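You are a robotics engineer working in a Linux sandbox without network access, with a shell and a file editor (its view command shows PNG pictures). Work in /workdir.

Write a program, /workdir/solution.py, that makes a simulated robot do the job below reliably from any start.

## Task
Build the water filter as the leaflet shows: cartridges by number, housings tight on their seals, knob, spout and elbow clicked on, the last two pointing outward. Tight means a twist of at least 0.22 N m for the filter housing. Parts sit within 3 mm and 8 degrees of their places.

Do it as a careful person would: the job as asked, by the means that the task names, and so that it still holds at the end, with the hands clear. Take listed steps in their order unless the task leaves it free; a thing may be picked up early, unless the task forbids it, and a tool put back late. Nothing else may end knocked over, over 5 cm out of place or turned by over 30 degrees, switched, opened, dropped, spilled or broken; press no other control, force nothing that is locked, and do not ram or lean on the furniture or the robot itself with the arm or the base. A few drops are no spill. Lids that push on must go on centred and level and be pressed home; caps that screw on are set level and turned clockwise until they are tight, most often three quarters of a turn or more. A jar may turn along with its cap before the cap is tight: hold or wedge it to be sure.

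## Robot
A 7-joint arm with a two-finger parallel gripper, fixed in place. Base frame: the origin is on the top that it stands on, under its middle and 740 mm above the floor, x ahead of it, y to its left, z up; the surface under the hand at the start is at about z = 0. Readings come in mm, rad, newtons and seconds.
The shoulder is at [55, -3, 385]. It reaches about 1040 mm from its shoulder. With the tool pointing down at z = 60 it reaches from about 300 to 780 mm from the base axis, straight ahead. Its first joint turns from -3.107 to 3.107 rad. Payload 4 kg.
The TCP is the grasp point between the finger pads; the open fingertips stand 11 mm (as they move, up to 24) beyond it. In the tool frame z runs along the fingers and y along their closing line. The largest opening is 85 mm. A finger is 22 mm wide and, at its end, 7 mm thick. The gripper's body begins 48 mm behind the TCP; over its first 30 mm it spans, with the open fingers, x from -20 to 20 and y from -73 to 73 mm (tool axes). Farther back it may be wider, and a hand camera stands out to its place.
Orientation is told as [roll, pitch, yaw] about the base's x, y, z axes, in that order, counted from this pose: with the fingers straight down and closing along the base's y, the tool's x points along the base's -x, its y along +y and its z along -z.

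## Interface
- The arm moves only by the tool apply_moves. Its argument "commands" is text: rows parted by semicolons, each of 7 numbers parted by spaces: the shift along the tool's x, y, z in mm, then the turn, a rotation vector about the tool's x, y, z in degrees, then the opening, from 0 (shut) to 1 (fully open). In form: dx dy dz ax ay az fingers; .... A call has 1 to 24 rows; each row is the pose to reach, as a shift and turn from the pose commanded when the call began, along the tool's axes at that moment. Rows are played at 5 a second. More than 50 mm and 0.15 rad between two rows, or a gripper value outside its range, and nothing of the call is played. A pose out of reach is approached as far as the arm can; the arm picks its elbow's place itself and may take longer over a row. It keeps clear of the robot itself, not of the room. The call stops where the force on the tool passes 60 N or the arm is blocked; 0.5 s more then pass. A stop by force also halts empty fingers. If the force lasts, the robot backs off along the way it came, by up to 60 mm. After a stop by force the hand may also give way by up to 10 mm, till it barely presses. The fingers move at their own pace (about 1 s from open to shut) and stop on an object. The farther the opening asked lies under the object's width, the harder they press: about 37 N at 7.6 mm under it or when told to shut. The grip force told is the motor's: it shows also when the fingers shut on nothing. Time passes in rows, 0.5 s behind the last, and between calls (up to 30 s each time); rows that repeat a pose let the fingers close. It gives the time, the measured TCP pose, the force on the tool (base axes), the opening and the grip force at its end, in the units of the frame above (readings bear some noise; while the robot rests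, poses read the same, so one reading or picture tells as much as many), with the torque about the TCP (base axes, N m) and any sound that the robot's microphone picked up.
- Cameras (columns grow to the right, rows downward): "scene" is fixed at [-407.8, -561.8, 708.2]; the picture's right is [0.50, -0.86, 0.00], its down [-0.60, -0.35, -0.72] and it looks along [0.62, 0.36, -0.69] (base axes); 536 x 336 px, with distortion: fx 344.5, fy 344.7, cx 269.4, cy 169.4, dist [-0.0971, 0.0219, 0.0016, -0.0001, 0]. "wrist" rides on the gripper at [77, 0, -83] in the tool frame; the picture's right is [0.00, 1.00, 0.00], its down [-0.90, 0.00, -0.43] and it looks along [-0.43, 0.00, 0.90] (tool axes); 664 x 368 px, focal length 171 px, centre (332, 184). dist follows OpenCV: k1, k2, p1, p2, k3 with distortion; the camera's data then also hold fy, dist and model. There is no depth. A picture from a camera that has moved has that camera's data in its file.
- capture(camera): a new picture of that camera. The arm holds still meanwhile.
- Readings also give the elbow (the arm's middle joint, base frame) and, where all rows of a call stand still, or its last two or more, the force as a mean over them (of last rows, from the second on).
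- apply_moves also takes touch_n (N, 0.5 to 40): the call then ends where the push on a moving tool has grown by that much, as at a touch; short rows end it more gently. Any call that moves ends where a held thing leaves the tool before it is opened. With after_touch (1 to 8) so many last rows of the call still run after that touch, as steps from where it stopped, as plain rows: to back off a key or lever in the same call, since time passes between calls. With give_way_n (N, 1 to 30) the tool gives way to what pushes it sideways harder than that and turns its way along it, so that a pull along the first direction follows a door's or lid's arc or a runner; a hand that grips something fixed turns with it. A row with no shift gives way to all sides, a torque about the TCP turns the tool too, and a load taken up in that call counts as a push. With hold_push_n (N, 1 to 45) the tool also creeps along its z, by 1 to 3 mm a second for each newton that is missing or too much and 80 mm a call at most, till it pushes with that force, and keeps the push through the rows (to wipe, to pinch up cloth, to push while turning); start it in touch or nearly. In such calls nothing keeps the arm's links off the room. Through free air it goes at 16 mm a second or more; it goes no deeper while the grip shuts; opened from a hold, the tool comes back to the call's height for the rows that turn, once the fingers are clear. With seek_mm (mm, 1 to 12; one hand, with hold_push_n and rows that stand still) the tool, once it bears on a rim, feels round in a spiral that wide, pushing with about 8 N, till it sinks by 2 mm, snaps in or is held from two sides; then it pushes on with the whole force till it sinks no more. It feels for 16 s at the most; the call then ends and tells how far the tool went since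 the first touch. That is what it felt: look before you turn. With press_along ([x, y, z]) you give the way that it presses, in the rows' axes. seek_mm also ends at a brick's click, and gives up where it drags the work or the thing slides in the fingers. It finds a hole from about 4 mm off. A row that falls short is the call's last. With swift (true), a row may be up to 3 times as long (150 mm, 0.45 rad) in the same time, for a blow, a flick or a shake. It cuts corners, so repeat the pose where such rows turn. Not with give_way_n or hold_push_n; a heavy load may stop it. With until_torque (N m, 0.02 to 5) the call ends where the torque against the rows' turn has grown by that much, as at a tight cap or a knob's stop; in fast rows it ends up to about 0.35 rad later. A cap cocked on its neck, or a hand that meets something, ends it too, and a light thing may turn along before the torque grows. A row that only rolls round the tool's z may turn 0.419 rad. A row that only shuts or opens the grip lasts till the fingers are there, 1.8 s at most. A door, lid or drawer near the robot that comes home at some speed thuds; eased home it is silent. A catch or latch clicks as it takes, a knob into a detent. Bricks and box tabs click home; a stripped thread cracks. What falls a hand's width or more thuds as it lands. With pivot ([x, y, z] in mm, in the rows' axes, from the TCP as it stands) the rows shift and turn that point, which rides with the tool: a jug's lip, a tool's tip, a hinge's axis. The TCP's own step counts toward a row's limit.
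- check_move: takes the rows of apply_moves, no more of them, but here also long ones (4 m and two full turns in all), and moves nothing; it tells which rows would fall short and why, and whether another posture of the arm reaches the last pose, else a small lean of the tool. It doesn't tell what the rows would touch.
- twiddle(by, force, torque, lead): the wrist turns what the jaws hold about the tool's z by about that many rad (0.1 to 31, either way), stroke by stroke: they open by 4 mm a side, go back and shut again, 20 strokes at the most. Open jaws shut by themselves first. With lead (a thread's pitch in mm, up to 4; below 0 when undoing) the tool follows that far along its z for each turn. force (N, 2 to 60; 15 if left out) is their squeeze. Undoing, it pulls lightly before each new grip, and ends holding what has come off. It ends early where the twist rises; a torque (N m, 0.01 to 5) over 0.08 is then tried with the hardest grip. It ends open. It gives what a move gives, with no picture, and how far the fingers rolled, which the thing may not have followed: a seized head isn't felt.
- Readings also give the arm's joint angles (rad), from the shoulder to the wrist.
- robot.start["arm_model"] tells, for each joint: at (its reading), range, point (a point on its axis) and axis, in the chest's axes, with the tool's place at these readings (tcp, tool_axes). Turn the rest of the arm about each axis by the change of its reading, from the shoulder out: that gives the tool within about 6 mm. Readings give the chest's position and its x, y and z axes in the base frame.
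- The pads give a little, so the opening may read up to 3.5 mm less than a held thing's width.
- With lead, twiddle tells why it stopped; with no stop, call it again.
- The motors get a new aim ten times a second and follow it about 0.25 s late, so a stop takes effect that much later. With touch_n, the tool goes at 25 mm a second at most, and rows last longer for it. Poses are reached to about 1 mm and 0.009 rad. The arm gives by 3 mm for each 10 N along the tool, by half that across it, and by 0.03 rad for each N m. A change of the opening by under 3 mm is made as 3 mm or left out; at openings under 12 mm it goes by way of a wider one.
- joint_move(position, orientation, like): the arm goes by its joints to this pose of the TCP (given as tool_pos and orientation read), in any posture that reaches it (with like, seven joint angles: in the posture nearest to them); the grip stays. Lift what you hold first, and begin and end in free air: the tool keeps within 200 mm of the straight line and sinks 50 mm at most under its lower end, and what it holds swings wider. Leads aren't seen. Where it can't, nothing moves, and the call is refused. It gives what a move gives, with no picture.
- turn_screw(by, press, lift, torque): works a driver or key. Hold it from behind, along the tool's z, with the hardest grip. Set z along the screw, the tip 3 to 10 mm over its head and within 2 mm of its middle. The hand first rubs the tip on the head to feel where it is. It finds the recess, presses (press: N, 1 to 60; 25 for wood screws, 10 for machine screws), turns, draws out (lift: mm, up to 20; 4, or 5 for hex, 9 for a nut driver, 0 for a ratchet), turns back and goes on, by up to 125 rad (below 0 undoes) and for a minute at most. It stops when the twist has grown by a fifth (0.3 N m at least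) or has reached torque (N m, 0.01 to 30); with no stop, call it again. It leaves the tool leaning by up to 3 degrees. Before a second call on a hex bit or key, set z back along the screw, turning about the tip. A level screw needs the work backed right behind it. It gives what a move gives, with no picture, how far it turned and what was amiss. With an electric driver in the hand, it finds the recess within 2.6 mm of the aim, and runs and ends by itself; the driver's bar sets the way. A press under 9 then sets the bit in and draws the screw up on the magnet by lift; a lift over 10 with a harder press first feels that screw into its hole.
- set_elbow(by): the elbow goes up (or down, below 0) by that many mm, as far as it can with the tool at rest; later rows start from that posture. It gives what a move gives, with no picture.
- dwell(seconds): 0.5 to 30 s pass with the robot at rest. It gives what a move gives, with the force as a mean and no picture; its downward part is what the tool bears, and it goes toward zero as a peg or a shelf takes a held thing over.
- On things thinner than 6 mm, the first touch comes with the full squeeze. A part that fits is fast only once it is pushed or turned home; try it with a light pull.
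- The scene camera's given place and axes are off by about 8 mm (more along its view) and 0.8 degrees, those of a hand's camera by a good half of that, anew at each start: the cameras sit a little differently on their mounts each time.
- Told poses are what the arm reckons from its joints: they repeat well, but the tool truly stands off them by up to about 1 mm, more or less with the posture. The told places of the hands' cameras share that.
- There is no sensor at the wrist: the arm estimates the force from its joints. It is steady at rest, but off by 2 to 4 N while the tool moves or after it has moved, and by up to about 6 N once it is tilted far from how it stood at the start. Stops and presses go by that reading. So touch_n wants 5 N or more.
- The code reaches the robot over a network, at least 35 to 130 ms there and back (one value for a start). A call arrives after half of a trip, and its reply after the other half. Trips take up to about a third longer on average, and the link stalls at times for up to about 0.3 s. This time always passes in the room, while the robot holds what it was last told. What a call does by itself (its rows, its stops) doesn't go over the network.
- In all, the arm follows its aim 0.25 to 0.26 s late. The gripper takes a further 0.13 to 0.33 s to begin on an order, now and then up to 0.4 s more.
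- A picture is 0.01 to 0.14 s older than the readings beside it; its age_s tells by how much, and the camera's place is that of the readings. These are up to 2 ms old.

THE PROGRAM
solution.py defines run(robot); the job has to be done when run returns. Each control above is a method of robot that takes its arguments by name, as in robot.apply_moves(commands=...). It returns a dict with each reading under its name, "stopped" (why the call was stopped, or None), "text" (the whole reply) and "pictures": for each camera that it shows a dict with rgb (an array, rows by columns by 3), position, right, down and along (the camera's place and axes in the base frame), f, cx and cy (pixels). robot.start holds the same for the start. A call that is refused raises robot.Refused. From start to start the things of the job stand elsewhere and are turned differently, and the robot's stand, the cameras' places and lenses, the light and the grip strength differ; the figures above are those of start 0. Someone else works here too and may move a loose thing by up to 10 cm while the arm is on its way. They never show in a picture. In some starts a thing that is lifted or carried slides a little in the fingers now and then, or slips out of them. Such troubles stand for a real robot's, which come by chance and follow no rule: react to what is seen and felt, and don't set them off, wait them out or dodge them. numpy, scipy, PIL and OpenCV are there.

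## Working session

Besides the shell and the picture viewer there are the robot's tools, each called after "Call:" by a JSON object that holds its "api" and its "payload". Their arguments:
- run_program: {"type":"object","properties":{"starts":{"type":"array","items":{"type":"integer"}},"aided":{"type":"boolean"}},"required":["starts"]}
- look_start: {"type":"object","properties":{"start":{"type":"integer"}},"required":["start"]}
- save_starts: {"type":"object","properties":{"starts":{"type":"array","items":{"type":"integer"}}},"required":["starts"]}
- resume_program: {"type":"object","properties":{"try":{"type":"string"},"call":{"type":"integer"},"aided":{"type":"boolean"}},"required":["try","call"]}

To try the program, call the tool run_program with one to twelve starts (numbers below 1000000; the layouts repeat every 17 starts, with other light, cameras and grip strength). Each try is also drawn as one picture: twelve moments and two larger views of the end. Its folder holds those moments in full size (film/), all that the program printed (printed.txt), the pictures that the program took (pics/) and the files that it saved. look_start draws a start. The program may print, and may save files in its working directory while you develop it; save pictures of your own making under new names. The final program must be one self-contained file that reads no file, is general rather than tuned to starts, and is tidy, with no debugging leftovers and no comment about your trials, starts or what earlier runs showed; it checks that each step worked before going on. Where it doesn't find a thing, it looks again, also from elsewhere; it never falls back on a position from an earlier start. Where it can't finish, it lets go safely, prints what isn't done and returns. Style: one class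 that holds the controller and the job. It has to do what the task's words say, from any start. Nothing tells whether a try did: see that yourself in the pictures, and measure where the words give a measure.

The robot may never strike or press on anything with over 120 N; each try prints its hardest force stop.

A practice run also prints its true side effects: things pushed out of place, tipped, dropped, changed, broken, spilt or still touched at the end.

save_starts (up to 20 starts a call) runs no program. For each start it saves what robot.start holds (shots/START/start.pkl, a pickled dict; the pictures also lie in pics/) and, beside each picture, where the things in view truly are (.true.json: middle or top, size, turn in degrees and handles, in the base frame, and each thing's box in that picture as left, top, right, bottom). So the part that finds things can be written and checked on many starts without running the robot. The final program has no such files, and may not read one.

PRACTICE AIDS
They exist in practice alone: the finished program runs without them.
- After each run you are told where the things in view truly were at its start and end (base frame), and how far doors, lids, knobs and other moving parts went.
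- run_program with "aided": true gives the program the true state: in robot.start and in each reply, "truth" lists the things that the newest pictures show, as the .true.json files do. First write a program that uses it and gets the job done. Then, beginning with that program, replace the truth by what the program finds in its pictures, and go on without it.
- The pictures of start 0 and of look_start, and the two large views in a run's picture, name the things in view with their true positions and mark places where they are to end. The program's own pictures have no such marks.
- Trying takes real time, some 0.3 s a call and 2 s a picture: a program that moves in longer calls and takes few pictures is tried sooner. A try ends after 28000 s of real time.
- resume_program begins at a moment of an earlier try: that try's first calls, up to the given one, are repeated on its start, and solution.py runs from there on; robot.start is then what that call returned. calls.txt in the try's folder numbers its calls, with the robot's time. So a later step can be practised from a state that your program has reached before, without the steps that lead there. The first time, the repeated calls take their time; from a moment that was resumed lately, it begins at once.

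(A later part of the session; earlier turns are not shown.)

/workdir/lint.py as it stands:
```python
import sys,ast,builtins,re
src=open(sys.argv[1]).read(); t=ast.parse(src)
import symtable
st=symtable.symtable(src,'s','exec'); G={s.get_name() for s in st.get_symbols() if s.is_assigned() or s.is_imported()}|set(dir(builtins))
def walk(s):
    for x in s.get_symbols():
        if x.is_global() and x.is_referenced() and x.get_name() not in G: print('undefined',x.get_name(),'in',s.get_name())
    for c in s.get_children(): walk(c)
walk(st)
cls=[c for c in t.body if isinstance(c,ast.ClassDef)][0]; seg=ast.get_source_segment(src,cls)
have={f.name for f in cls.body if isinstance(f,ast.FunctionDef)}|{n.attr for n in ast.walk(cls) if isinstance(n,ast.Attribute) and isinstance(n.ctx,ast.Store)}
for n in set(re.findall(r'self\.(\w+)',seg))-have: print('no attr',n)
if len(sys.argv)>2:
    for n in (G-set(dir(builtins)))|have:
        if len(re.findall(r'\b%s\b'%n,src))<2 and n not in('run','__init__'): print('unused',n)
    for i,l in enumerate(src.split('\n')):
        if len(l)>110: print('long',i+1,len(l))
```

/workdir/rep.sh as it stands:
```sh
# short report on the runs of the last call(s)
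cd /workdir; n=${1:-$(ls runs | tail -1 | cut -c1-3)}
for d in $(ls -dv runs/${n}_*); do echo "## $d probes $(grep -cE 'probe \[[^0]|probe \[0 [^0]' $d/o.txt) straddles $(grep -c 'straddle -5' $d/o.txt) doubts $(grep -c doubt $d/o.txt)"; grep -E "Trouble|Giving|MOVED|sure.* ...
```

Call:
{"api": "run_program", "payload": {"starts": [229,230,231,232,233,234,235,236], "aided": true}}

```text
start 229: the program ran to its end; ended at 995 s after 427 calls; force stops 0; side effects: none; picture: runs/042_start229/film.png
truly, at the start (base frame, mm): water filter base middle [258.0, -225.0, 34.0], turned -85.0 degrees; housing seal middle [405.0, -186.0, 19.0], turned -93.0 degrees; sediment cartridge middle [292.0, 12.0, 50.0], turned -72.0 degrees; housing seal middle [401.0, -276.0, 19.0], turned -93.0 degrees; carbon cartridge middle [229.0, 71.0, 50.0], turned -159.0 degrees; housing seal middle [397.0, -366.0, 19.0], turned -93.0 degrees; mineral cartridge middle [443.0, -52.0, 50.0], turned -172.0 degrees; filter housing middle [140.0, -470.0, 58.0], turned -57.0 degrees; filter housing middle [343.0, -459.0, 58.0], turned -52.0 degrees; filter housing middle [417.0, -545.0, 58.0], turned -180.0 degrees; gooseneck spout middle [222.0, -563.0, 65.0], turned -136.0 degrees; inlet elbow middle [147.0, 37.0, 18.0], turned -62.0 degrees; flow knob middle [366.0, 109.0, 13.0], turned 77.0 degrees; leaflet middle [576.0, -217.0, 133.0], turned -90.0 degrees; seal rest middle [401.0, -276.0, 8.0], turned -93.0 degrees
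truly, at the end (base frame, mm): water filter base middle [257.0, -225.0, 34.0], turned -85.0 degrees; sediment cartridge middle [258.0, -139.0, 92.0], turned -102.0 degrees; carbon cartridge middle [265.0, -224.0, 92.0], turned 131.0 degrees; mineral cartridge middle [272.0, -308.0, 92.0], turned 78.0 degrees; filter housing middle [272.0, -309.0, 104.0], turned -50.0 degrees; filter housing middle [265.0, -224.0, 104.0], turned -75.0 degrees; filter housing middle [258.0, -139.0, 104.0], turned 180.0 degrees; gooseneck spout middle [297.0, -387.0, 107.0], turned -85.0 degrees; inlet elbow middle [252.0, -71.0, 60.0], turned -85.0 degrees; flow knob middle [243.0, -372.0, 55.0], turned -53.0 degrees; seal rest middle [401.0, -276.0, 8.0], turned -93.0 degrees; leaflet middle [576.0, -217.0, 133.0], turned -90.0 degrees

start 230: the program ran to its end; ended at 838 s after 348 calls; force stops 0; side effects: none; picture: runs/042_start230/film.png
truly, at the start (base frame, mm): water filter base middle [389.0, 65.0, 34.0], turned -126.0 degrees; housing seal middle [607.0, 40.0, 19.0], turned -134.0 degrees; sediment cartridge middle [704.0, 120.0, 50.0], turned -148.0 degrees; housing seal middle [545.0, -25.0, 19.0], turned -134.0 degrees; carbon cartridge middle [572.0, 249.0, 50.0], turned 33.0 degrees; housing seal middle [483.0, -90.0, 19.0], turned -134.0 degrees; mineral cartridge middle [766.0, 201.0, 50.0], turned 72.0 degrees; filter housing middle [204.0, -100.0, 58.0], turned -151.0 degrees; filter housing middle [281.0, -153.0, 58.0], turned -137.0 degrees; filter housing middle [311.0, -294.0, 58.0], turned -7.0 degrees; gooseneck spout middle [186.0, -212.0, 65.0], turned -112.0 degrees; inlet elbow middle [487.0, 313.0, 18.0], turned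 -111.0 degrees; flow knob middle [606.0, 177.0, 13.0], turned 83.0 degrees
truly, at the end (base frame, mm): water filter base middle [387.0, 64.0, 34.0], turned -126.0 degrees; sediment cartridge middle [443.0, 128.0, 92.0], turned -148.0 degrees; carbon cartridge middle [393.0, 59.0, 92.0], turned 23.0 degrees; mineral cartridge middle [343.0, -9.0, 92.0], turned -39.0 degrees; filter housing middle [343.0, -9.0, 104.0], turned -70.0 degrees; filter housing middle [393.0, 60.0, 104.0], turned -88.0 degrees; filter housing middle [443.0, 129.0, 104.0], turned 70.0 degrees; gooseneck spout middle [311.0, -85.0, 107.0], turned -125.0 degrees; inlet elbow middle [483.0, 184.0, 60.0], turned -125.0 degrees; flow knob middle [279.0, -38.0, 55.0], turned -7.0 degrees; seal rest middle [542.0, -22.0, 8.0], turned -133.0 degrees; leaflet middle [639.0, -155.0, 133.0], turned -133.0 degrees

start 231: the program ran to its end; ended at 833 s after 347 calls; force stops 0; side effects: none; picture: runs/042_start231/film.png
truly, at the start (base frame, mm): water filter base middle [403.0, 78.0, 34.0], turned -145.0 degrees; housing seal middle [590.0, 14.0, 19.0], turned -135.0 degrees; sediment cartridge middle [633.0, 159.0, 50.0], turned -87.0 degrees; housing seal middle [526.0, -49.0, 19.0], turned -135.0 degrees; carbon cartridge middle [432.0, 289.0, 50.0], turned -162.0 degrees; housing seal middle [462.0, -113.0, 19.0], turned -135.0 degrees; mineral cartridge middle [619.0, 236.0, 50.0], turned 163.0 degrees; filter housing middle [215.0, -82.0, 58.0], turned -136.0 degrees; filter housing middle [386.0, -172.0, 58.0], turned -47.0 degrees; filter housing middle [311.0, -262.0, 58.0], turned -72.0 degrees; gooseneck spout middle [146.0, -175.0, 65.0], turned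 93.0 degrees; inlet elbow middle [518.0, 270.0, 18.0], turned -140.0 degrees; flow knob middle [702.0, 263.0, 13.0], turned 12.0 degrees
truly, at the end (base frame, mm): water filter base middle [401.0, 78.0, 34.0], turned -146.0 degrees; housing seal middle [475.0, 120.0, 44.0], turned -126.0 degrees; sediment cartridge middle [475.0, 120.0, 92.0], turned -138.0 degrees; carbon cartridge middle [405.0, 71.0, 92.0], turned 177.0 degrees; housing seal middle [406.0, 72.0, 44.0], turned -119.0 degrees; mineral cartridge middle [335.0, 24.0, 92.0], turned 142.0 degrees; filter housing middle [335.0, 23.0, 104.0], turned -108.0 degrees; filter housing middle [475.0, 119.0, 104.0], turned -37.0 degrees; filter housing middle [405.0, 71.0, 104.0], turned -15.0 degrees; gooseneck spout middle [279.0, -37.0, 107.0], turned -146.0 degrees; inlet elbow middle [532.0, 158.0, 60.0], turned -145.0 degrees; flow knob middle [265.0, 18.0, 55.0], turned -58.0 degrees; seal rest middle [526.0, -48.0, 8.0], turned -136.0 degrees; leaflet middle [647.0, -163.0, 133.0], turned -131.0 degrees

start 232: the program ran to its end; ended at 1001 s after 409 calls; force stops 0; side effects: none; picture: runs/042_start232/film.png
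truly, at the start (base frame, mm): water filter base middle [128.0, -239.0, 34.0], turned -141.0 degrees; housing seal middle [300.0, -285.0, 19.0], turned -134.0 degrees; sediment cartridge middle [300.0, -111.0, 50.0], turned -136.0 degrees; housing seal middle [237.0, -350.0, 19.0], turned -134.0 degrees; carbon cartridge middle [246.0, -9.0, 50.0], turned -134.0 degrees; housing seal middle [175.0, -414.0, 19.0], turned -134.0 degrees; mineral cartridge middle [391.0, -144.0, 50.0], turned -89.0 degrees; filter housing middle [-94.0, -434.0, 58.0], turned -139.0 degrees; filter housing middle [-42.0, -500.0, 58.0], turned -109.0 degrees; filter housing middle [154.0, -629.0, 58.0], turned 71.0 degrees; gooseneck spout middle [-166.0, -304.0, 65.0], turned 67.0 degrees; inlet elbow middle [329.0, -6.0, 18.0], turned -177.0 degrees; flow knob middle [370.0, -59.0, 13.0], turned 153.0 degrees; seal rest middle [237.0, -350.0, 8.0], turned -134.0 degrees; leaflet middle [362.0, -442.0, 133.0], turned -138.0 degrees
truly, at the end (base frame, mm): water filter base middle [128.0, -238.0, 34.0], turned -141.0 degrees; sediment cartridge middle [199.0, -191.0, 92.0], turned -167.0 degrees; carbon cartridge middle [133.0, -244.0, 92.0], turned 125.0 degrees; mineral cartridge middle [67.0, -298.0, 92.0], turned -125.0 degrees; filter housing middle [133.0, -244.0, 104.0], turned -149.0 degrees; filter housing middle [199.0, -191.0, 104.0], turned -112.0 degrees; filter housing middle [67.0, -298.0, 104.0], turned 84.0 degrees; gooseneck spout middle [15.0, -362.0, 107.0], turned -141.0 degrees; inlet elbow middle [252.0, -148.0, 60.0], turned -141.0 degrees; flow knob middle [-3.0, -309.0, 55.0], turned 12.0 degrees; leaflet middle [362.0, -442.0, 133.0], turned -138.0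 degrees; seal rest middle [41.0, -506.0, 8.0], turned -137.0 degrees

start 233: the program ran to its end; ended at 1026 s after 424 calls; force stops 0; side effects: none; picture: runs/042_start233/film.png
truly, at the start (base frame, mm): water filter base middle [237.0, 357.0, 34.0], turned -85.0 degrees; housing seal middle [398.0, 349.0, 19.0], turned -86.0 degrees; sediment cartridge middle [280.0, 586.0, 50.0], turned -75.0 degrees; housing seal middle [405.0, 259.0, 19.0], turned -86.0 degrees; carbon cartridge middle [185.0, 603.0, 50.0], turned -75.0 degrees; housing seal middle [412.0, 169.0, 19.0], turned -86.0 degrees; mineral cartridge middle [399.0, 562.0, 50.0], turned 71.0 degrees; filter housing middle [190.0, 111.0, 58.0], turned -70.0 degrees; filter housing middle [312.0, 100.0, 58.0], turned -148.0 degrees; filter housing middle [416.0, 20.0, 58.0], turned -87.0 degrees; gooseneck spout middle [241.0, -29.0, 65.0], turned -45.0 degrees; inlet elbow middle [287.0, 729.0, 18.0], turned -38.0 degrees; flow knob middle [267.0, 666.0, 13.0], turned -145.0 degrees; leaflet middle [562.0, 337.0, 133.0], turned -88.0 degrees; seal rest middle [405.0, 259.0, 8.0], turned -86.0 degrees
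truly, at the end (base frame, mm): water filter base middle [236.0, 357.0, 34.0], turned -85.0 degrees; sediment cartridge middle [238.0, 442.0, 92.0], turned -55.0 degrees; carbon cartridge middle [244.0, 357.0, 92.0], turned -85.0 degrees; mineral cartridge middle [251.0, 272.0, 92.0], turned 71.0 degrees; filter housing middle [251.0, 272.0, 104.0], turned -49.0 degrees; filter housing middle [244.0, 357.0, 104.0], turned -110.0 degrees; filter housing middle [238.0, 442.0, 104.0], turned -39.0 degrees; gooseneck spout middle [276.0, 194.0, 107.0], turned -85.0 degrees; inlet elbow middle [232.0, 510.0, 60.0], turned -85.0 degrees; flow knob middle [221.0, 209.0, 55.0], turned -35.0 degrees; seal rest middle [404.0, 260.0, 8.0], turned -86.0 degrees; leaflet middle [562.0, 337.0, 133.0], turned -88.0 degrees

start 234: the program ran to its end; ended at 883 s after 381 calls; force stops 0; side effects: none; picture: runs/042_start234/film.png
truly, at the start (base frame, mm): water filter base middle [420.0, -78.0, 34.0], turned -33.0 degrees; housing seal middle [456.0, 113.0, 19.0], turned -52.0 degrees; sediment cartridge middle [295.0, 144.0, 50.0], turned -154.0 degrees; housing seal middle [511.0, 42.0, 19.0], turned -52.0 degrees; carbon cartridge middle [233.0, 169.0, 50.0], turned -17.0 degrees; housing seal middle [566.0, -30.0, 19.0], turned -52.0 degrees; mineral cartridge middle [400.0, 256.0, 50.0], turned -52.0 degrees; filter housing middle [572.0, -274.0, 58.0], turned -37.0 degrees; filter housing middle [672.0, -170.0, 58.0], turned 49.0 degrees; filter housing middle [815.0, -218.0, 58.0], turned 55.0 degrees; gooseneck spout middle [699.0, -266.0, 65.0], turned 102.0 degrees; inlet elbow middle [145.0, 117.0, 18.0], turned 166.0 degrees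; flow knob middle [336.0, 270.0, 13.0], turned 139.0 degrees; leaflet middle [658.0, 120.0, 133.0], turned -45.0 degrees; seal rest middle [511.0, 42.0, 8.0], turned -52.0 degrees
truly, at the end (base frame, mm): water filter base middle [417.0, -79.0, 34.0], turned -33.0 degrees; housing seal middle [421.0, -73.0, 44.0], turned -53.0 degrees; sediment cartridge middle [350.0, -26.0, 92.0], turned -153.0 degrees; housing seal middle [350.0, -26.0, 45.0], turned -50.0 degrees; carbon cartridge middle [422.0, -72.0, 92.0], turned -76.0 degrees; mineral cartridge middle [493.0, -118.0, 92.0], turned -102.0 degrees; filter housing middle [350.0, -26.0, 104.0], turned -13.0 degrees; filter housing middle [421.0, -72.0, 104.0], turned 61.0 degrees; filter housing middle [493.0, -118.0, 104.0], turned 33.0 degrees; gooseneck spout middle [570.0, -146.0, 107.0], turned -33.0 degrees; inlet elbow middle [292.0, 11.0, 60.0], turned -32.0 degrees; flow knob middle [525.0, -180.0, 55.0], turned 30.0 degrees; seal rest middle [513.0, 41.0, 8.0], turned -53.0 degrees; leaflet middle [658.0, 120.0, 133.0], turned -45.0 degrees

start 235: the program ran to its end; ended at 1053 s after 442 calls; force stops 0; side effects: none; picture: runs/042_start235/film.png
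truly, at the start (base frame, mm): water filter base middle [329.0, -285.0, 34.0], turned -180.0 degrees; housing seal middle [394.0, -402.0, 19.0], turned -178.0 degrees; sediment cartridge middle [579.0, -236.0, 50.0], turned 141.0 degrees; housing seal middle [304.0, -405.0, 19.0], turned -178.0 degrees; carbon cartridge middle [425.0, -151.0, 50.0], turned 46.0 degrees; housing seal middle [214.0, -409.0, 19.0], turned -178.0 degrees; mineral cartridge middle [570.0, -393.0, 50.0], turned 8.0 degrees; filter housing middle [190.0, -144.0, 58.0], turned 157.0 degrees; filter housing middle [66.0, -182.0, 58.0], turned -142.0 degrees; filter housing middle [79.0, -422.0, 58.0], turned -46.0 degrees; gooseneck spout middle [-36.0, -165.0, 65.0], turned -151.0 degrees; inlet elbow middle [586.0, -326.0, 18.0], turned 87.0 degrees; flow knob middle [726.0, -198.0, 13.0], turned 21.0 degrees; seal rest middle [304.0, -405.0, 8.0], turned -178.0 degrees; leaflet middle [388.0, -576.0, 133.0], turned -178.0 degrees
truly, at the end (base frame, mm): water filter base middle [329.0, -283.0, 34.0], turned 180.0 degrees; sediment cartridge middle [414.0, -291.0, 92.0], turned -113.0 degrees; carbon cartridge middle [330.0, -291.0, 92.0], turned 23.0 degrees; mineral cartridge middle [244.0, -291.0, 92.0], turned 7.0 degrees; filter housing middle [329.0, -291.0, 104.0], turned 164.0 degrees; filter housing middle [244.0, -291.0, 104.0], turned -85.0 degrees; filter housing middle [414.0, -292.0, 104.0], turned -13.0 degrees; gooseneck spout middle [163.0, -309.0, 107.0], turned 180.0 degrees; inlet elbow middle [483.0, -292.0, 60.0], turned -180.0 degrees; flow knob middle [183.0, -256.0, 55.0], turned 161.0 degrees; seal rest middle [303.0, -409.0, 8.0], turned -179.0 degrees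; leaflet middle [388.0, -576.0, 133.0], turned -178.0 degrees

start 236: the program ran to its end; ended at 829 s after 358 calls; force stops 0; side effects: none; picture: runs/042_start236/film.png
truly, at the start (base frame, mm): water filter base middle [417.0, 31.0, 34.0], turned -136.0 degrees; housing seal middle [584.0, 48.0, 19.0], turned -130.0 degrees; sediment cartridge middle [538.0, 266.0, 50.0], turned 143.0 degrees; housing seal middle [527.0, -21.0, 19.0], turned -130.0 degrees; carbon cartridge middle [490.0, 307.0, 50.0], turned -46.0 degrees; housing seal middle [469.0, -90.0, 19.0], turned -130.0 degrees; mineral cartridge middle [761.0, 120.0, 50.0], turned -95.0 degrees; filter housing middle [198.0, -94.0, 58.0], turned -77.0 degrees; filter housing middle [253.0, -184.0, 58.0], turned -144.0 degrees; filter housing middle [338.0, -223.0, 58.0], turned -34.0 degrees; gooseneck spout middle [127.0, -185.0, 65.0], turned -172.0 degrees; inlet elbow middle [681.0, 409.0, 18.0], turned -130.0 degrees; flow knob middle [690.0, 228.0, 13.0], turned 76.0 degrees
truly, at the end (base frame, mm): water filter base middle [415.0, 30.0, 34.0], turned -137.0 degrees; sediment cartridge middle [483.0, 82.0, 92.0], turned -177.0 degrees; carbon cartridge middle [421.0, 24.0, 92.0], turned -76.0 degrees; mineral cartridge middle [359.0, -34.0, 92.0], turned -106.0 degrees; filter housing middle [359.0, -34.0, 104.0], turned -26.0 degrees; filter housing middle [421.0, 24.0, 104.0], turned -97.0 degrees; filter housing middle [483.0, 82.0, 104.0], turned 7.0 degrees; gooseneck spout middle [313.0, -103.0, 107.0], turned -137.0 degrees; inlet elbow middle [533.0, 129.0, 60.0], turned -137.0 degrees; flow knob middle [291.0, -51.0, 55.0], turned 25.0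 degrees; seal rest middle [527.0, -22.0, 8.0], turned -130.0 degrees; leaflet middle [631.0, -178.0, 133.0], turned -137.0 degrees
```

```bash
cd /workdir && ./rep.sh "" "pointing"
```

```text
## runs/042_start229 probes 0 straddles 2 doubts 3
Trouble: the hand met something in its way
328 TROUBLE 0 [156.9 49.3 48.8] [143 37 19] tilt 10;
380 MOVED inlet elbow [147 37 18] [393 37 18] tilt 0
398 pointing -0.57 0.48 true [0.3 -1 1] tilt 0 yaw 0
427 DONE sed 1 car 0 min 1 hou 1 hou 1 hou 1 kno 1 elb 0/y0 spo 1/y0
## runs/042_start230 probes 0 straddles 1 doubts 0
319 pointing 1.53 0.5 true [0 -1.2 1] tilt 0 yaw 1
348 DONE sed 0 car 1 min 1 hou 1 hou 1 hou 1 kno 0 elb 1/y1 spo 1/y1
## runs/042_start231 probes 0 straddles 1 doubts 0
319 pointing -0.24 0.59 true [1.4 -0.5 1] tilt 0 yaw 0
347 DONE sed 1 car 1 min 0 hou 1 hou 1 hou 1 kno 1 elb 1/y1 spo 1/y0
## runs/042_start232 probes 0 straddles 1 doubts 5
 60 MOVED housing seal [175 -414 19] [111 -448 19] tilt 0
 60 MOVED housing seal [111 -448 19] [44 -506 19] tilt 0
 60 MOVED housing seal [44 -506 19] [-25 -567 19] tilt 0
 60 MOVED mineral cartridge [391 -144 50] [149 -417 51] tilt 3
 60 MOVED seal rest [237 -350 8] [42 -508 8] tilt 0
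Trouble: the seal is not where it was
 61 TROUBLE 0 [152.4 -405.1 110.8] [111 -448 19] tilt 0; [44 -506 19] tilt 0; [-25 -567 19] tilt 0;
380 pointing -1.09 0.66 true [0 -0.4 1] tilt 0 yaw 0
409 DONE sed 0 car 0 min 0 hou 1 hou 1 hou 1 kno 0 elb 1/y0 spo 1/y0
## runs/042_start233 probes 0 straddles 2 doubts 3
Trouble: the fingers missed the elbow
327 MOVED inlet elbow [287 729 18] [256 673 18] tilt 0
327 TROUBLE 0 [274.1 737.9 31.4] [256 673 18] tilt 0;
365 TEXT unwound [1.57 0.49 2.16 2.49 -0.48 1 -1.34] [0 0.37 0.04 1.39 -0.01 1.39 0.01]
394 pointing -0.55 0.57 true [0.2 -0.8 1] tilt 0 yaw 0
424 DONE sed 1 car 1 min 1 hou 2 hou 1 hou 1 kno 1 elb 2/y0 spo 1/y0
## runs/042_start234 probes 1 straddles 2 doubts 0
329 MOVED inlet elbow [145 117 18] [327 225 18] tilt 0
354 pointing -1.58 0.44 true [0.5 -0.4 1] tilt 0 yaw -0
381 DONE sed 0 car 1 min 1 hou 1 hou 1 hou 1 kno 1 elb 1/y1 spo 2/y0
## runs/042_start235 probes 2 straddles 1 doubts 4
 62 TEXT unwound [0.06 0.22 2.32 2.48 -0.22 0.82 -1.77] [-1.18 0.37 0.04 1.39 -0.01 1.39 0.01]
145 HEARD thud
145 TEXT apply_moves stopped in row 8: the held thing left the tool
Trouble: the sediment slipped out of the fingers
146 MOVED sediment cartridge [579 -236 50] [519 -195 18] tilt 90
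146 TROUBLE 0 [483 -276 200.3] [519 -195 18] tilt 90;
181 TEXT unwound [-0.13 0.3 2.2 2.47 -0.31 0.87 -1.63] [-1.17 0.37 0.05 1.39 -0.02 1.39 0.02]
207 MOVED sediment cartridge [579 -236 50] [571 -205 18] tilt 90
220 MOVED sediment cartridge [571 -205 18] [569 -202 50] tilt 0
413 pointing -0.03 0.61 true [0.5 -0.3 1] tilt 0 yaw 0
442 DONE sed 0 car 1 min 0 hou 1 hou 0 hou 0 kno 0 elb 1/y0 spo 1/y0
## runs/042_start236 probes 0 straddles 1 doubts 0
313 MOVED inlet elbow [681 409 18] [545 314 18] tilt 0
331 pointing -0.52 0.65 true [0.1 0.5 1] tilt 0 yaw -0
358 DONE sed 0 car 1 min 1 hou 1 hou 1 hou 1 kno 2 elb 0/y0 spo 2/y0
```

```bash
cd /workdir && ./final.sh all; wc -l src/* solution.py; cat final.sh
```

```text
    77 src/a_geom.py
   131 src/b_model.py
    98 src/b_zarm.py
   224 src/c_see.py
   251 src/d_find.py
   355 src/e_plan.py
   567 src/f_job.py
  1764 solution.py
  3467 total
# clean build
cd /workdir; cat src/*.py | grep -v '^\s*DBG(' > solution.py; python -c "import solution"; python lint.py solution.py $1; grep -c DBG solution.pybash: ./final.sh: Permission denied
```

```bash
cd /workdir && cat src/f_job.py
```

```text
# ---------------------------------------------------------------------------- the job

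ATTEMPTS = 6                            # at each step
TIGHT = 0.4                             # N m
SLIDE = 30.0                            # how far a part may slide down in the fingers
SURE, DOUBTFUL = 1.2, 0.5               # merits of a guess from afar
# Where a part is lowered in turn, from its seat's middle; the second try measures the rim's height.
PROBES = [(0, 0), (0, 4.5), (0, 0), (1.5, 0), (-1.5, 0), (0, 1.5), (0, -1.5), (3, 0), (-3, 0),
          (4.5, 0), (-4.5, 0), (1.5, 1.5), (-1.5, 1.5), (1.5, -1.5), (-1.5, -1.5)]


class FilterBuilder:
    """Holds the controller and the job. Any trouble is raised as a RuntimeError."""

    def __init__(self, robot):
        self.robot, self.reply = robot, robot.start
        self.troubles = (RuntimeError, robot.Refused)
        self.aim, self.opening, self.clicked = self.hand, FULL_GAP, False
        self.mount, self.gain = np.eye(4), None
        self.world = Record(base=None, leaflet=None, rest=None, parts=[], clutter=None, field=None, tried=[])
        self.load = None

    # ------------------------------------------------------------------------ moving

    @property
    def hand(self):
        pose = pose_of(self.reply['tool_pos'])
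        pose[:3, :3] = Rotation.from_euler('xyz', self.reply['orientation']).as_matrix() * [-1, 1, -1]
        return pose

    def note(self, reply, aim=None):
        """Takes in the reply to a call that was to end at an aim; raises if the load is gone."""
        self.reply = reply
        arrived = aim is not None and not reply['stopped'] and length((aim - self.hand)[:3, 3]) < 1.8
        self.aim = aim if arrived else self.hand
        self.clicked |= any(sound in str(reply.get('heard')) for sound in ('snap', 'click'))
        if self.load:
            self.load.part.pose = self.hand @ self.load.in_hand
            if 'left the tool' in str(reply['stopped']) or reply['finger_gap'] < self.load.width / 2:
                kind, self.load = self.load.part.kind, None
                raise RuntimeError(f'the {kind} slipped out of the fingers')

    def rows(self, poses):
        steps = np.linalg.inv(self.aim) @ np.array(poses)
        turns = Rotation.from_matrix(steps[:, :3, :3]).as_rotvec(degrees=True)
        return '; '.join(' '.join(f'{value:.3f}' for value in (*step[:3, 3], *turn, self.opening / FULL_GAP))
                         for step, turn in zip(steps, turns))

    def play(self, poses, **stops):
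        """Goes through the poses; tells whether one of the stops asked for ended that."""
        while poses:
            batch, poses = poses[:24], poses[24:]
            self.note(self.robot.apply_moves(commands=self.rows(batch), **stops), batch[-1])
            if 'left the tool' in str(self.reply['stopped']):
                passed = length((np.array(batch) - self.hand)[:, :3, 3]).argmin()
                poses = batch[passed:] + poses
            elif self.reply['stopped']:
                if stops:
                    return True
                raise RuntimeError(self.reply['stopped'])
        return False

    def move(self, goal, stride=20, **stops):
        """Goes straight to a pose; after a touch the aim stays on that line."""
        start = self.aim
        stopped = self.play(spaced(np.array([start, goal]), stride), **stops)
        if stopped and "row's line" in self.reply['stopped']:
            way = (goal - start)[:3, 3]
            self.aim = between(start, goal, (self.hand - start)[:3, 3] @ way / (way @ way + 1e-9))
        return stopped

    def rise(self, height):
        self.move(within_reach(raised(self.aim, height)))

    def lower(self, depth, touch=7, stride=3):
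        """Goes down by a depth or until a touch; tells whether it touched."""
        return self.move(raised(self.aim, -depth), stride, touch_n=touch)

    def slide_in(self, goal):
        """Goes straight to a pose that should be free."""
        if self.move(goal, 5, touch_n=8) and length(self.hand[:3, 3] - goal[:3, 3]) > 3:
            raise RuntimeError('the hand met something in its way')

    def travel(self, goal):
        """Goes to a pose over everything in the way."""
        goal = within_reach(goal)
        self.unwind()
        if self.world.clutter is None:
            path = arch(self.aim, goal, max(self.aim[2, 3], goal[2, 3]))
        else:
            shape, part = hand_points(max(self.opening, self.reply['finger_gap'])), None
            if self.load:
                part = self.load.part
                points = points_of(part)
                shape = np.vstack([shape, local(self.hand, points), local(self.hand, points - (0, 0, SLIDE))])
            path = route(ground_of(self.world, part), self.aim, goal, shape)
        self.play(spaced(path, 30 if self.load else 45) + [goal])
        if length(self.hand[:3, 3] - goal[:3, 3]) > 12 or 'out of reach' in self.reply['text']:
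            self.aim = self.hand
            raise RuntimeError('the arm did not get where it should')
        self.aim = between(self.aim, self.hand, 0.25)
        if abs((self.reply['elbow'] - SHOULDER) @ unit(np.cross(wrist_of(goal), (0, 0, 1)))) > 130:
            self.note({**self.robot.set_elbow(by=150), 'stopped': None}, self.aim)

    def unwind(self):
        """Brings a shoulder or wrist that has turned over back to its plain posture, high above all."""
        joints = self.reply['joint angles']
        if abs(joints[2]) > 2 or abs(joints[4]) > 1.7 and joints[5] < 0:
            height, bearing = HIGH + 70, float(np.clip(to_polar(self.aim)[0], -1.2, 1.2))
            top = within_reach(raised(self.aim, height - self.aim[2, 3]))
            self.play(spaced(arch(self.aim, top, height), 30))
            with suppress(self.robot.Refused):
                self.note(self.robot.joint_move(position=from_polar((bearing, 460, height, 0, 0, 0))[:3, 3].tolist(),
                                                orientation=[0, 0, wrap(bearing + PI)],
                                                like=[bearing, 0.4, 0, 1.4, 0, 1.3, 0]))
            DBG('TEXT unwound', joints, self.reply['joint angles'])

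    def go_high(self):
        self.travel(raised(self.aim, HIGH - self.aim[2, 3]))
        self.opening = FULL_GAP

    def set_fingers(self, opening):
        self.opening = opening
        self.play([self.aim] * 2)

    # ------------------------------------------------------------------------ looking

    def look(self):
        picture = self.robot.capture(camera='wrist')['pictures']['wrist']
        view = mounted(make_view(picture, self.reply['finger_gap']), self.mount)
        return view if self.gain is None else coloured(view, self.gain)

    def look_from(self, poses):
        views = []
        for pose in poses:
            self.travel(pose)
            views.append(self.look())
        return views

    def find_base(self):
        """Sweeps the table for the filter's base, and calibrates the camera on it."""
        views, base = [], None
        self.go_high()
        for radius, heading, bearings in ((390, 0, (-105, 70)), (400, 2.3, (60, -120)), (600, 0, (-95, 60))):
            views += self.look_from(from_polar((bearing, radius, HIGH, heading, 0, 0))
                                    for bearing in np.radians(np.linspace(*bearings, 6)))
            self.gain = colour_gain([view.image for view in views])
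            base = search_base([coloured(view, self.gain) for view in views])
            if base is not None:
                poses = calibration_poses(base)
                close = self.look_from([raised(poses[0], HIGH - poses[0][2, 3]), *poses,
                                        raised(poses[-1], HIGH - poses[-1][2, 3])])
                mount, base, support = calibrate(nearest_views(views, base[:3, 3], 3) + close, base)
                if support > 0.7:
                    self.mount, self.world.base = mount, base
                    return [mounted(view, mount) for view in views + close]
        raise RuntimeError("the filter's base was not found")

    def survey(self, views, hunches=()):
        """Looks over the whole work place for the parts that are not yet on the base.

        A hunch is a part as it might be after a trouble; all of its kind get a close look.
        """
        world = self.world
        spots = [(x, y, 0) for y, way in ((-150, 1), (130, -1)) for x in (-420, -260, -90, 90, 240, 370)[::way]]
        poses = sorted((overlook(spot, HIGH) for spot in carried(world.base, spots)),
                       key=lambda pose: to_polar(pose)[0])
        self.go_high()
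        views = views + self.look_from(poses)
        world.parts = [part for part in world.parts if part.seat is not None]
        self.track_base(views)
        leaflet = search_leaflet(views, world.base)
        world.leaflet = world.leaflet if leaflet is None else leaflet
        doubts = []
        for kind in RODS:
            if is_lacking(world, kind) and all(hunch.kind != kind for hunch in hunches):
                for merit, part in guess_parts(views, world, kind, rests_of(kind)[:1]):
                    if merit < SURE:
                        doubts.append((merit, part))
                    elif is_lacking(world, kind) and is_possible(world, part):
                        world.parts.append(part)
                        DBG('sure', kind, merit, ISIT(part))
        world.clutter = find_clutter(views, world)
        self.settle([doubt for doubt in doubts if is_lacking(world, doubt[1].kind)])
        for kind in filter(partial(is_lacking, world), RODS):
            self.settle([(np.inf, hunch) for hunch in hunches if hunch.kind == kind]
                        + guess_parts(views, world, kind, rests_of(kind)))
        world.clutter = find_clutter(views, world)
        if world.field is None:
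            places = [world.base[:2, 3]] + [part.pose[:2, 3] for part in world.parts]
            world.field, world.rest = cv2.convexHull(np.float32(places)), find_rest(world)
        for part in world.parts:
            if is_lying(part.pose) and part.kind not in ('seal', *POINTING):
                self.tell_ends(part)

    def settle(self, doubts):
        """Takes a close look at doubtful guesses while parts of their kinds are lacking."""
        world = self.world
        for merit, guess in sorted(doubts, key=lambda doubt: -doubt[0])[:8]:
            if merit > DOUBTFUL and is_lacking(world, guess.kind) and is_possible(world, guess):
                views = self.close_views(guess)
                others = guess_parts(views, world, guess.kind, rests_of(guess.kind), middle_of(guess))
                part, support = best_reading(views, world, [guess] + [other for _, other in others[:3]])
                DBG('doubt', part.kind, merit, support, local(world.base, middle_of(part)), tilt_of(part.pose), ERR(part))
                if is_shown(world, part, support) and is_possible(world, part):
                    world.parts.append(part)

    def close_views(self, part):
        """Looks at a part from near and from two sides."""
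        poses = sorted(close_poses(self.world, middle_of(part)),
                       key=lambda pose: abs(to_polar(pose)[3] - to_polar(self.hand)[3]))
        self.opening = FULL_GAP
        views = [masked(view, self.world, part) for view in self.look_from(poses)]
        DBG('close', CASE('examine', self, part))
        return views

    def tell_ends(self, part):
        """Looks at both ends of a lying round part; its foot is the hollow one."""
        height, readings = HEIGHTS[part.kind], []
        for end, way in ((0, -1), (height, 1)):
            self.travel(facing_pose(self.world, carried(part.pose, (0, 0, end)), way * part.pose[:3, 2]))
            view = self.look()
            part.pose = fit([view], part.kind, part.pose, (3, 3, 0, 0, 0, 0.1))[0]
            readings.append(hollowness(view, part, end))
            DBG('end', part.kind, end, readings[-1], CASE('end%d' % end, self, part))
        if readings[1] > readings[0]:
            part.pose = part.pose @ pose_of((0, 0, height), (PI, 0, 0))

    def locate(self, plan):
        """Comes to a part from above, and measures on the way where exactly it is."""
        part, views = plan.part, []
        self.opening = plan.grip.gap
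        for clearance in (65, 12):
            entry = part.pose @ plan.take @ pose_of((0, 0, -RUN_IN))
            tips = carried(entry, hand_points(self.opening))[:, 2].min()
            pose = raised(entry, max(0, top_of(part) + clearance - tips))
            if views:
                self.move(within_reach(pose))
            else:
                self.travel(pose)
            views.append(masked(self.look(), self.world, part))
            part.pose, support = refit(views, self.world, part)
            DBG('locate', part.kind, support, ERR(part, standing(0, 0, 0, yaw_of(pose))), CASE('locate', self, part))
            if not is_shown(self.world, part, support + 0.05):
                raise RuntimeError(f'the {part.kind} is not where it was')

    def measure_base(self, views, seat, spread=4):
        """Finds the base anew around a seat; tells whether the views show it near where it was."""
        world = self.world
        base, support = fit([masked(view, world) for view in views], 'base', world.base,
                            (spread, spread, 0, 0, 0, spread / 200), (8, 4, 2, 1.5), world.base @ seat)
        DBG('base', support, local(world.base, (base @ seat)[:3, 3])[:2] - seat[:2, 3])
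        if support > 0.4:
            move_base(world, base)
        return support > 0.4

    def track_base(self, views):
        """Finds the base in views from afar, even if it has been moved."""
        def near():
            return nearest_views(views, self.world.base[:3, 3])

        if not self.measure_base(near(), np.eye(4)):
            base = search_base(views, self.world.base)
            if base is not None:
                move_base(self.world, base)
            if not self.measure_base(near(), np.eye(4), 10):
                raise RuntimeError("the filter's base was not found")

    def inspect_base(self):
        """Measures the base from above both of its ends."""
        ends = carried(self.world.base, [(-130, 0, 0), (130, 0, 0)])
        ends = sorted(ends, key=lambda end: length(end - self.hand[:3, 3]))
        if not self.measure_base(self.look_from(overlook(end, 230) for end in ends), np.eye(4)):
            raise RuntimeError('the base is not where it was')

    # ------------------------------------------------------------------------ carrying

    def take(self, plan):
        """Grips a part that has just been located, and lifts it."""
        part, grip = plan.part, plan.grip
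        pose = part.pose @ plan.take
        self.world.tried.append(pose)
        self.move(pose @ pose_of((0, 0, -RUN_IN)))
        if grip.width < 7:
            self.slide_in(pose @ pose_of((0, 0, -8)))
            if self.lower(12, stride=2) and self.hand[2, 3] - pose[2, 3] > 2.5:
                raise RuntimeError(f'the fingers did not get down beside the {part.kind}')
        else:
            self.slide_in(pose)
        self.set_fingers(grip.pinch)
        width = self.reply['finger_gap']
        if not -1 - grip.width / 20 < width - grip.width < 3:
            raise RuntimeError(f'the fingers missed the {part.kind}')
        in_hand = pose_of(local(self.hand, pose[:3, 3]) * (1, 0, 1)) @ np.linalg.inv(plan.hold)
        self.load = Record(part=part, in_hand=in_hand, width=width, gap=grip.gap)
        self.world.tried.pop()
        self.move(self.aim @ pose_of((0, 0, -RUN_IN)), 12)

    def release(self):
        load, self.load = self.load, None
        self.set_fingers(load.gap)

    def holding(self, pose):
        """The hand's pose that brings the load to a pose."""
        return pose @ np.linalg.inv(self.load.in_hand)

    def set_down(self, spot):
        part = self.load.part
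        self.travel(self.holding(raised(spot, SLIDE + 5)))
        self.lower(SLIDE + 10, 6, 2)
        self.release()
        part.pose = spot
        self.move(within_reach(self.aim @ pose_of((0, 0, -50))))

    def drag(self, part):
        """Draws a part that cannot be gripped into the open, with the fingertips on top of it."""
        cost, pose, shift = plan_drag(self.world, part)
        DBG('TEXT drag', cost, to_polar(pose), shift)
        if cost < TOO_DEAR:
            self.opening = DRAG_GAP
            self.reach_onto(pose, 20)
            self.lower(30, 6, 2)
            self.move(pose_of(shift) @ self.aim, 4, touch_n=20)

    def fetch(self, kind, seat):
        """Takes up a part in a grasp that suits its seat; gives the seat as the part will arrive."""
        for _ in range(3):
            goal = raised(self.world.base @ seat, (NECK_TOP + 1 - DECK) * (kind == 'seal'))
            loose = [part for part in self.world.parts if part.kind == kind and part.seat is None]
            in_the_way = [part for part in loose if length(part.pose[:2, 3] - goal[:2, 3]) < 60]
            if not loose:
                raise RuntimeError(f'no {kind} was found')
            plan = min((plan_carry(self.world, part, goal) for part in in_the_way or loose),
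                       key=lambda plan: plan.cost)
            DBG('plan', kind, plan.cost, plan.grip.point, to_polar(plan.part.pose @ plan.take), plan.spot is None)
            if plan.cost > TOO_DEAR:
                self.drag(plan.part)
                raise RuntimeError(f'the hand cannot get at the {kind}')
            self.locate(plan)
            self.take(plan)
            if plan.spot is None:
                return seat @ plan.turn
            self.set_down(plan.spot)
        raise RuntimeError(f'no grasp suits the {kind}')

    def line_up(self, seat, height, go):
        """Brings the load to a height over its seat, by what the camera shows of the base."""
        go(self.holding(raised(self.world.base @ seat, height)))
        if not self.measure_base([self.look()], seat, 2):
            raise RuntimeError('the base is not where it was')
        DBG('load', self.load.part.kind, ERR(self.load.part, standing(0, 0, 0, yaw_of(self.hand))))
        self.move(self.holding(raised(self.world.base @ seat, height)))

    def insert(self, seat, foot, rim, push=0):
        """Lowers the load to the height of its foot, feeling about while it lands on a rim instead.

        With a push, it must also click under that force.
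        """
        part, goal, depth = self.load.part, self.world.base @ seat, rim - foot
        for probe in PROBES:
            aside = pose_of(carried(standing(0, 0, 0, yaw_of(self.hand)), (*probe, 0))) @ goal
            self.move(self.holding(raised(aside, part.pose[2, 3] - goal[2, 3])))
            self.lower(part.pose[2, 3] - foot + 4, 6, 2.5)
            DBG('probe', probe, part.pose[2, 3])
            if part.pose[2, 3] < rim - depth / 2:
                if push:
                    self.lower(25, push, 2)
                if self.clicked or not push:
                    return
            rim = max(rim, part.pose[2, 3])
            self.rise(depth + 10)
        raise RuntimeError(f'the {part.kind} did not go onto its seat')

    def reach_onto(self, pose, clearance):
        """Brings the empty hand to a clearance over a pose."""
        self.travel(raised(pose, clearance + 15))
        self.move(raised(pose, clearance))

    def touch_top(self, part):
        """Brings the shut fingertips onto a part's top; tells how much too high it stands."""
        pose = press_pose(self.world, part, self.hand)
        self.opening = 0
        self.reach_onto(pose, 20)
        self.lower(28, 6, 2)
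        DBG('top', self.hand[2, 3] - pose[2, 3])
        return self.hand[2, 3] - pose[2, 3]

    def place(self, kind, seat):
        """Fetches a part and leaves it on its seat."""
        seat = self.fetch(kind, seat)
        part = self.load.part
        if kind == 'seal':
            self.line_up(seat, 45, self.travel)
            if self.reply['finger_gap'] < self.load.width - 1.2:
                raise RuntimeError('the seal sags in the fingers')
            self.lower(part.pose[2, 3] - NECK_TOP - 1)
        elif kind == 'housing':
            self.line_up(seat, HEIGHTS['carbon'] + SLIDE, self.travel)
            self.line_up(seat, 35, self.slide_in)
            self.insert(seat, LOOSE_HOUSING, NECK_TOP)
        elif kind in CARTRIDGES:
            self.line_up(seat, SPIGOT_TOP - DECK + SLIDE, self.travel)
            self.insert(seat, DECK, NECK_TOP)
        else:
            self.line_up(seat, POST_TOP - DECK + SLIDE, self.travel)
            self.insert(seat, DECK + 1, POST_TOP, 24 * (kind == 'spout'))
        self.release()
        part.pose, part.seat = self.world.base @ seat, seat
        self.rise(50)
        return part

    # ------------------------------------------------------------------------ fastening

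    def seat_seal(self, seal):
        """Pushes the seal down its neck while it is seen to hang; tells whether it is down."""
        for _ in range(6):
            found, support = best_reading(self.close_views(seal), self.world, [seal])
            DBG('seated', top_of(found) - top_of(seal), ERR(seal))
            if not is_shown(self.world, found, support) or not is_on(found, seal.pose):
                break
            if top_of(found) < top_of(seal) + 3:
                return True
            self.push_seal(seal, unit(found.pose[:3, 2] * (-1, -1, 0)))
        return False

    def push_seal(self, seal, uphill):
        """Centres a hanging seal between the fingers, then pushes it down, its high side first."""
        pose = straddle_pose(self.world, seal, uphill)
        uphill = pose[:3, 1] * np.sign(pose[:3, 1] @ uphill)
        self.opening = STRADDLE + 22
        self.reach_onto(pose, 28)
        self.lower(31)
        self.set_fingers(STRADDLE + 3)
        self.set_fingers(STRADDLE + 14)
        self.move(raised(pose, 28))
        self.set_fingers(STRADDLE)
        for shift in (-5, -1.5, -0.5, 0.5, 1.5):
            self.move(pose_of(shift * uphill) @ raised(pose, self.aim[2, 3] - pose[2, 3] + 1))
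            self.lower(self.hand[2, 3] - pose[2, 3] + 3, 10)
            DBG('straddle', shift, self.hand[2, 3] - pose[2, 3])
            if self.hand[2, 3] - pose[2, 3] < 5:
                break
        self.set_fingers(STRADDLE + 14)
        self.rise(40)

    def tighten(self, housing):
        """Screws a housing on; tells whether it got tight and came down on its seal."""
        pose = turning_pose(self.world, housing, self.hand)
        self.opening = TURNING_GRIP.gap
        self.reach_onto(pose, 35)
        self.slide_in(raised(pose, LOOSE_HOUSING - housing.pose[2, 3]))
        tight = self.twiddle() if tilt_of(pose) > PI - 0.01 else self.turn_leaning(housing.pose)
        self.rise(35)
        self.inspect_base()
        excess = self.touch_top(housing)
        self.rise(20)
        if not tight and abs(excess) < 4:
            raise RuntimeError('the housing is not yet tight')
        return abs(excess) < 2

    def twiddle(self):
        """Turns what is between the upright fingers clockwise; tells whether it got tight."""
        stop = None
        for _ in range(3):
            if not stop:
                self.note(self.robot.twiddle(by=16, force=15, torque=TIGHT, lead=THREAD_PITCH))
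                stop = self.reply['stopped']
                DBG('twiddle', self.reply['fingers rolled'], str(stop)[-25:], self.reply['joint angles'])
        self.opening = self.reply['finger_gap']
        self.rise(35)
        self.move(self.aim @ standing(0, 0, 0, 0.9 * self.reply['joint angles'][-1]))
        DBG('unwound', self.reply['joint angles'])
        return 'torque asked for' in str(stop)

    def turn_leaning(self, axis):
        """Does the same by strokes about an upright axis, where the hand has to lean."""
        def stroke(angle, lead):
            return [axis @ standing(0, 0, lead * a / (2 * PI), a) @ np.linalg.inv(axis) @ self.aim
                    for a in np.linspace(0, angle, int(abs(angle) / 0.08) + 2)[1:]]

        gap, stops = self.opening, 0
        for _ in range(18):
            self.set_fingers(0)
            heading = yaw_of(self.hand)
            stopped = self.play(stroke(-STROKE, THREAD_PITCH), until_torque=TIGHT)
            turned = wrap(heading - yaw_of(self.hand))
            DBG('stroke', turned, stopped, self.reply['moment'], self.reply['force'])
            self.set_fingers(gap)
            stops = stops + 1 if stopped and (turned < 0.3 or not stops) else 0
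            if stops == 2:
                return True
            self.play(stroke(turned, 0))
        return False

    def click_on(self, part):
        """Presses the knob or the elbow home with a small circling motion, if it stands right."""
        if part.kind in POINTING:
            pose, _ = refit(self.close_views(part), self.world, part)
            DBG('pointing', np.degrees(wrap(yaw_of(pose) - yaw_of(part.pose))), _, ERR(part))
            if abs(wrap(yaw_of(pose) - yaw_of(part.pose))) > 0.1:
                return False
        if abs(self.touch_top(part)) > 5:
            return False
        for radius, force in ((0.5, 25), (1.5, 25), (3, 25), (2, 35)):
            self.play([pose_of(offset) @ self.aim for offset in circle(radius, 0, 12)] + [self.aim] * 2,
                      hold_push_n=force, press_along=(-self.aim[2, :3]).tolist())
            DBG('press', radius, self.reply['force'], self.hand[2, 3])
            if self.clicked:
                self.rise(30)
                return True
        return False

    def fasten(self, part):
        """Does what is left once a part is on its seat; tells whether it is then fitted."""
        if part.kind == 'seal':
            return self.seat_seal(part)
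        if part.kind == 'housing':
            return self.tighten(part)
        return part.kind in CARTRIDGES or self.clicked or self.click_on(part)

    # ------------------------------------------------------------------------ the whole

    def let_go(self):
        """Gets the hand free and empty after a trouble."""
        if not self.load:
            self.set_fingers(min(FULL_GAP, max(self.opening, self.reply['finger_gap'] + 8)))
        self.rise(45)
        if self.load:
            self.set_down(resting_place(self.world, self.load))

    def do_step(self, kind, seat):
        """Fits one part; after a trouble it looks at everything anew and goes on from there."""
        self.clicked = False
        for attempt in range(ATTEMPTS):
            try:
                if attempt:
                    self.let_go()
                if self.world.field is None:
                    self.survey(self.find_base())
                elif attempt:
                    self.survey([], [new_part(kind, self.world.base @ seat)])
                part = part_on(self.world, kind, seat) or self.place(kind, seat)
                if self.fasten(part):
                    return
                part.seat = None
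                raise RuntimeError(f'the {kind} does not sit as it should')
            except self.troubles as trouble:
                print(f'Trouble: {trouble}')
                DBG('TROUBLE', attempt, self.hand[:3, 3], self.look() and WHERE(kind))
        raise RuntimeError(f'the {kind} could not be fitted')

    def build(self):
        left = list(STEPS)
        try:
            while left:
                self.do_step(*left[0])
                left.pop(0)
        except self.troubles as trouble:
            print(f'Giving up: {trouble}. Not fitted:', ', '.join(kind for kind, _ in left))
        with suppress(*self.troubles):
            self.let_go()
            self.go_high()
        DBG('DONE', self.look_from([overlook(self.world.base[:3, 3], HIGH)]) and FINAL())


def run(robot):
    FilterBuilder(robot).build()
```

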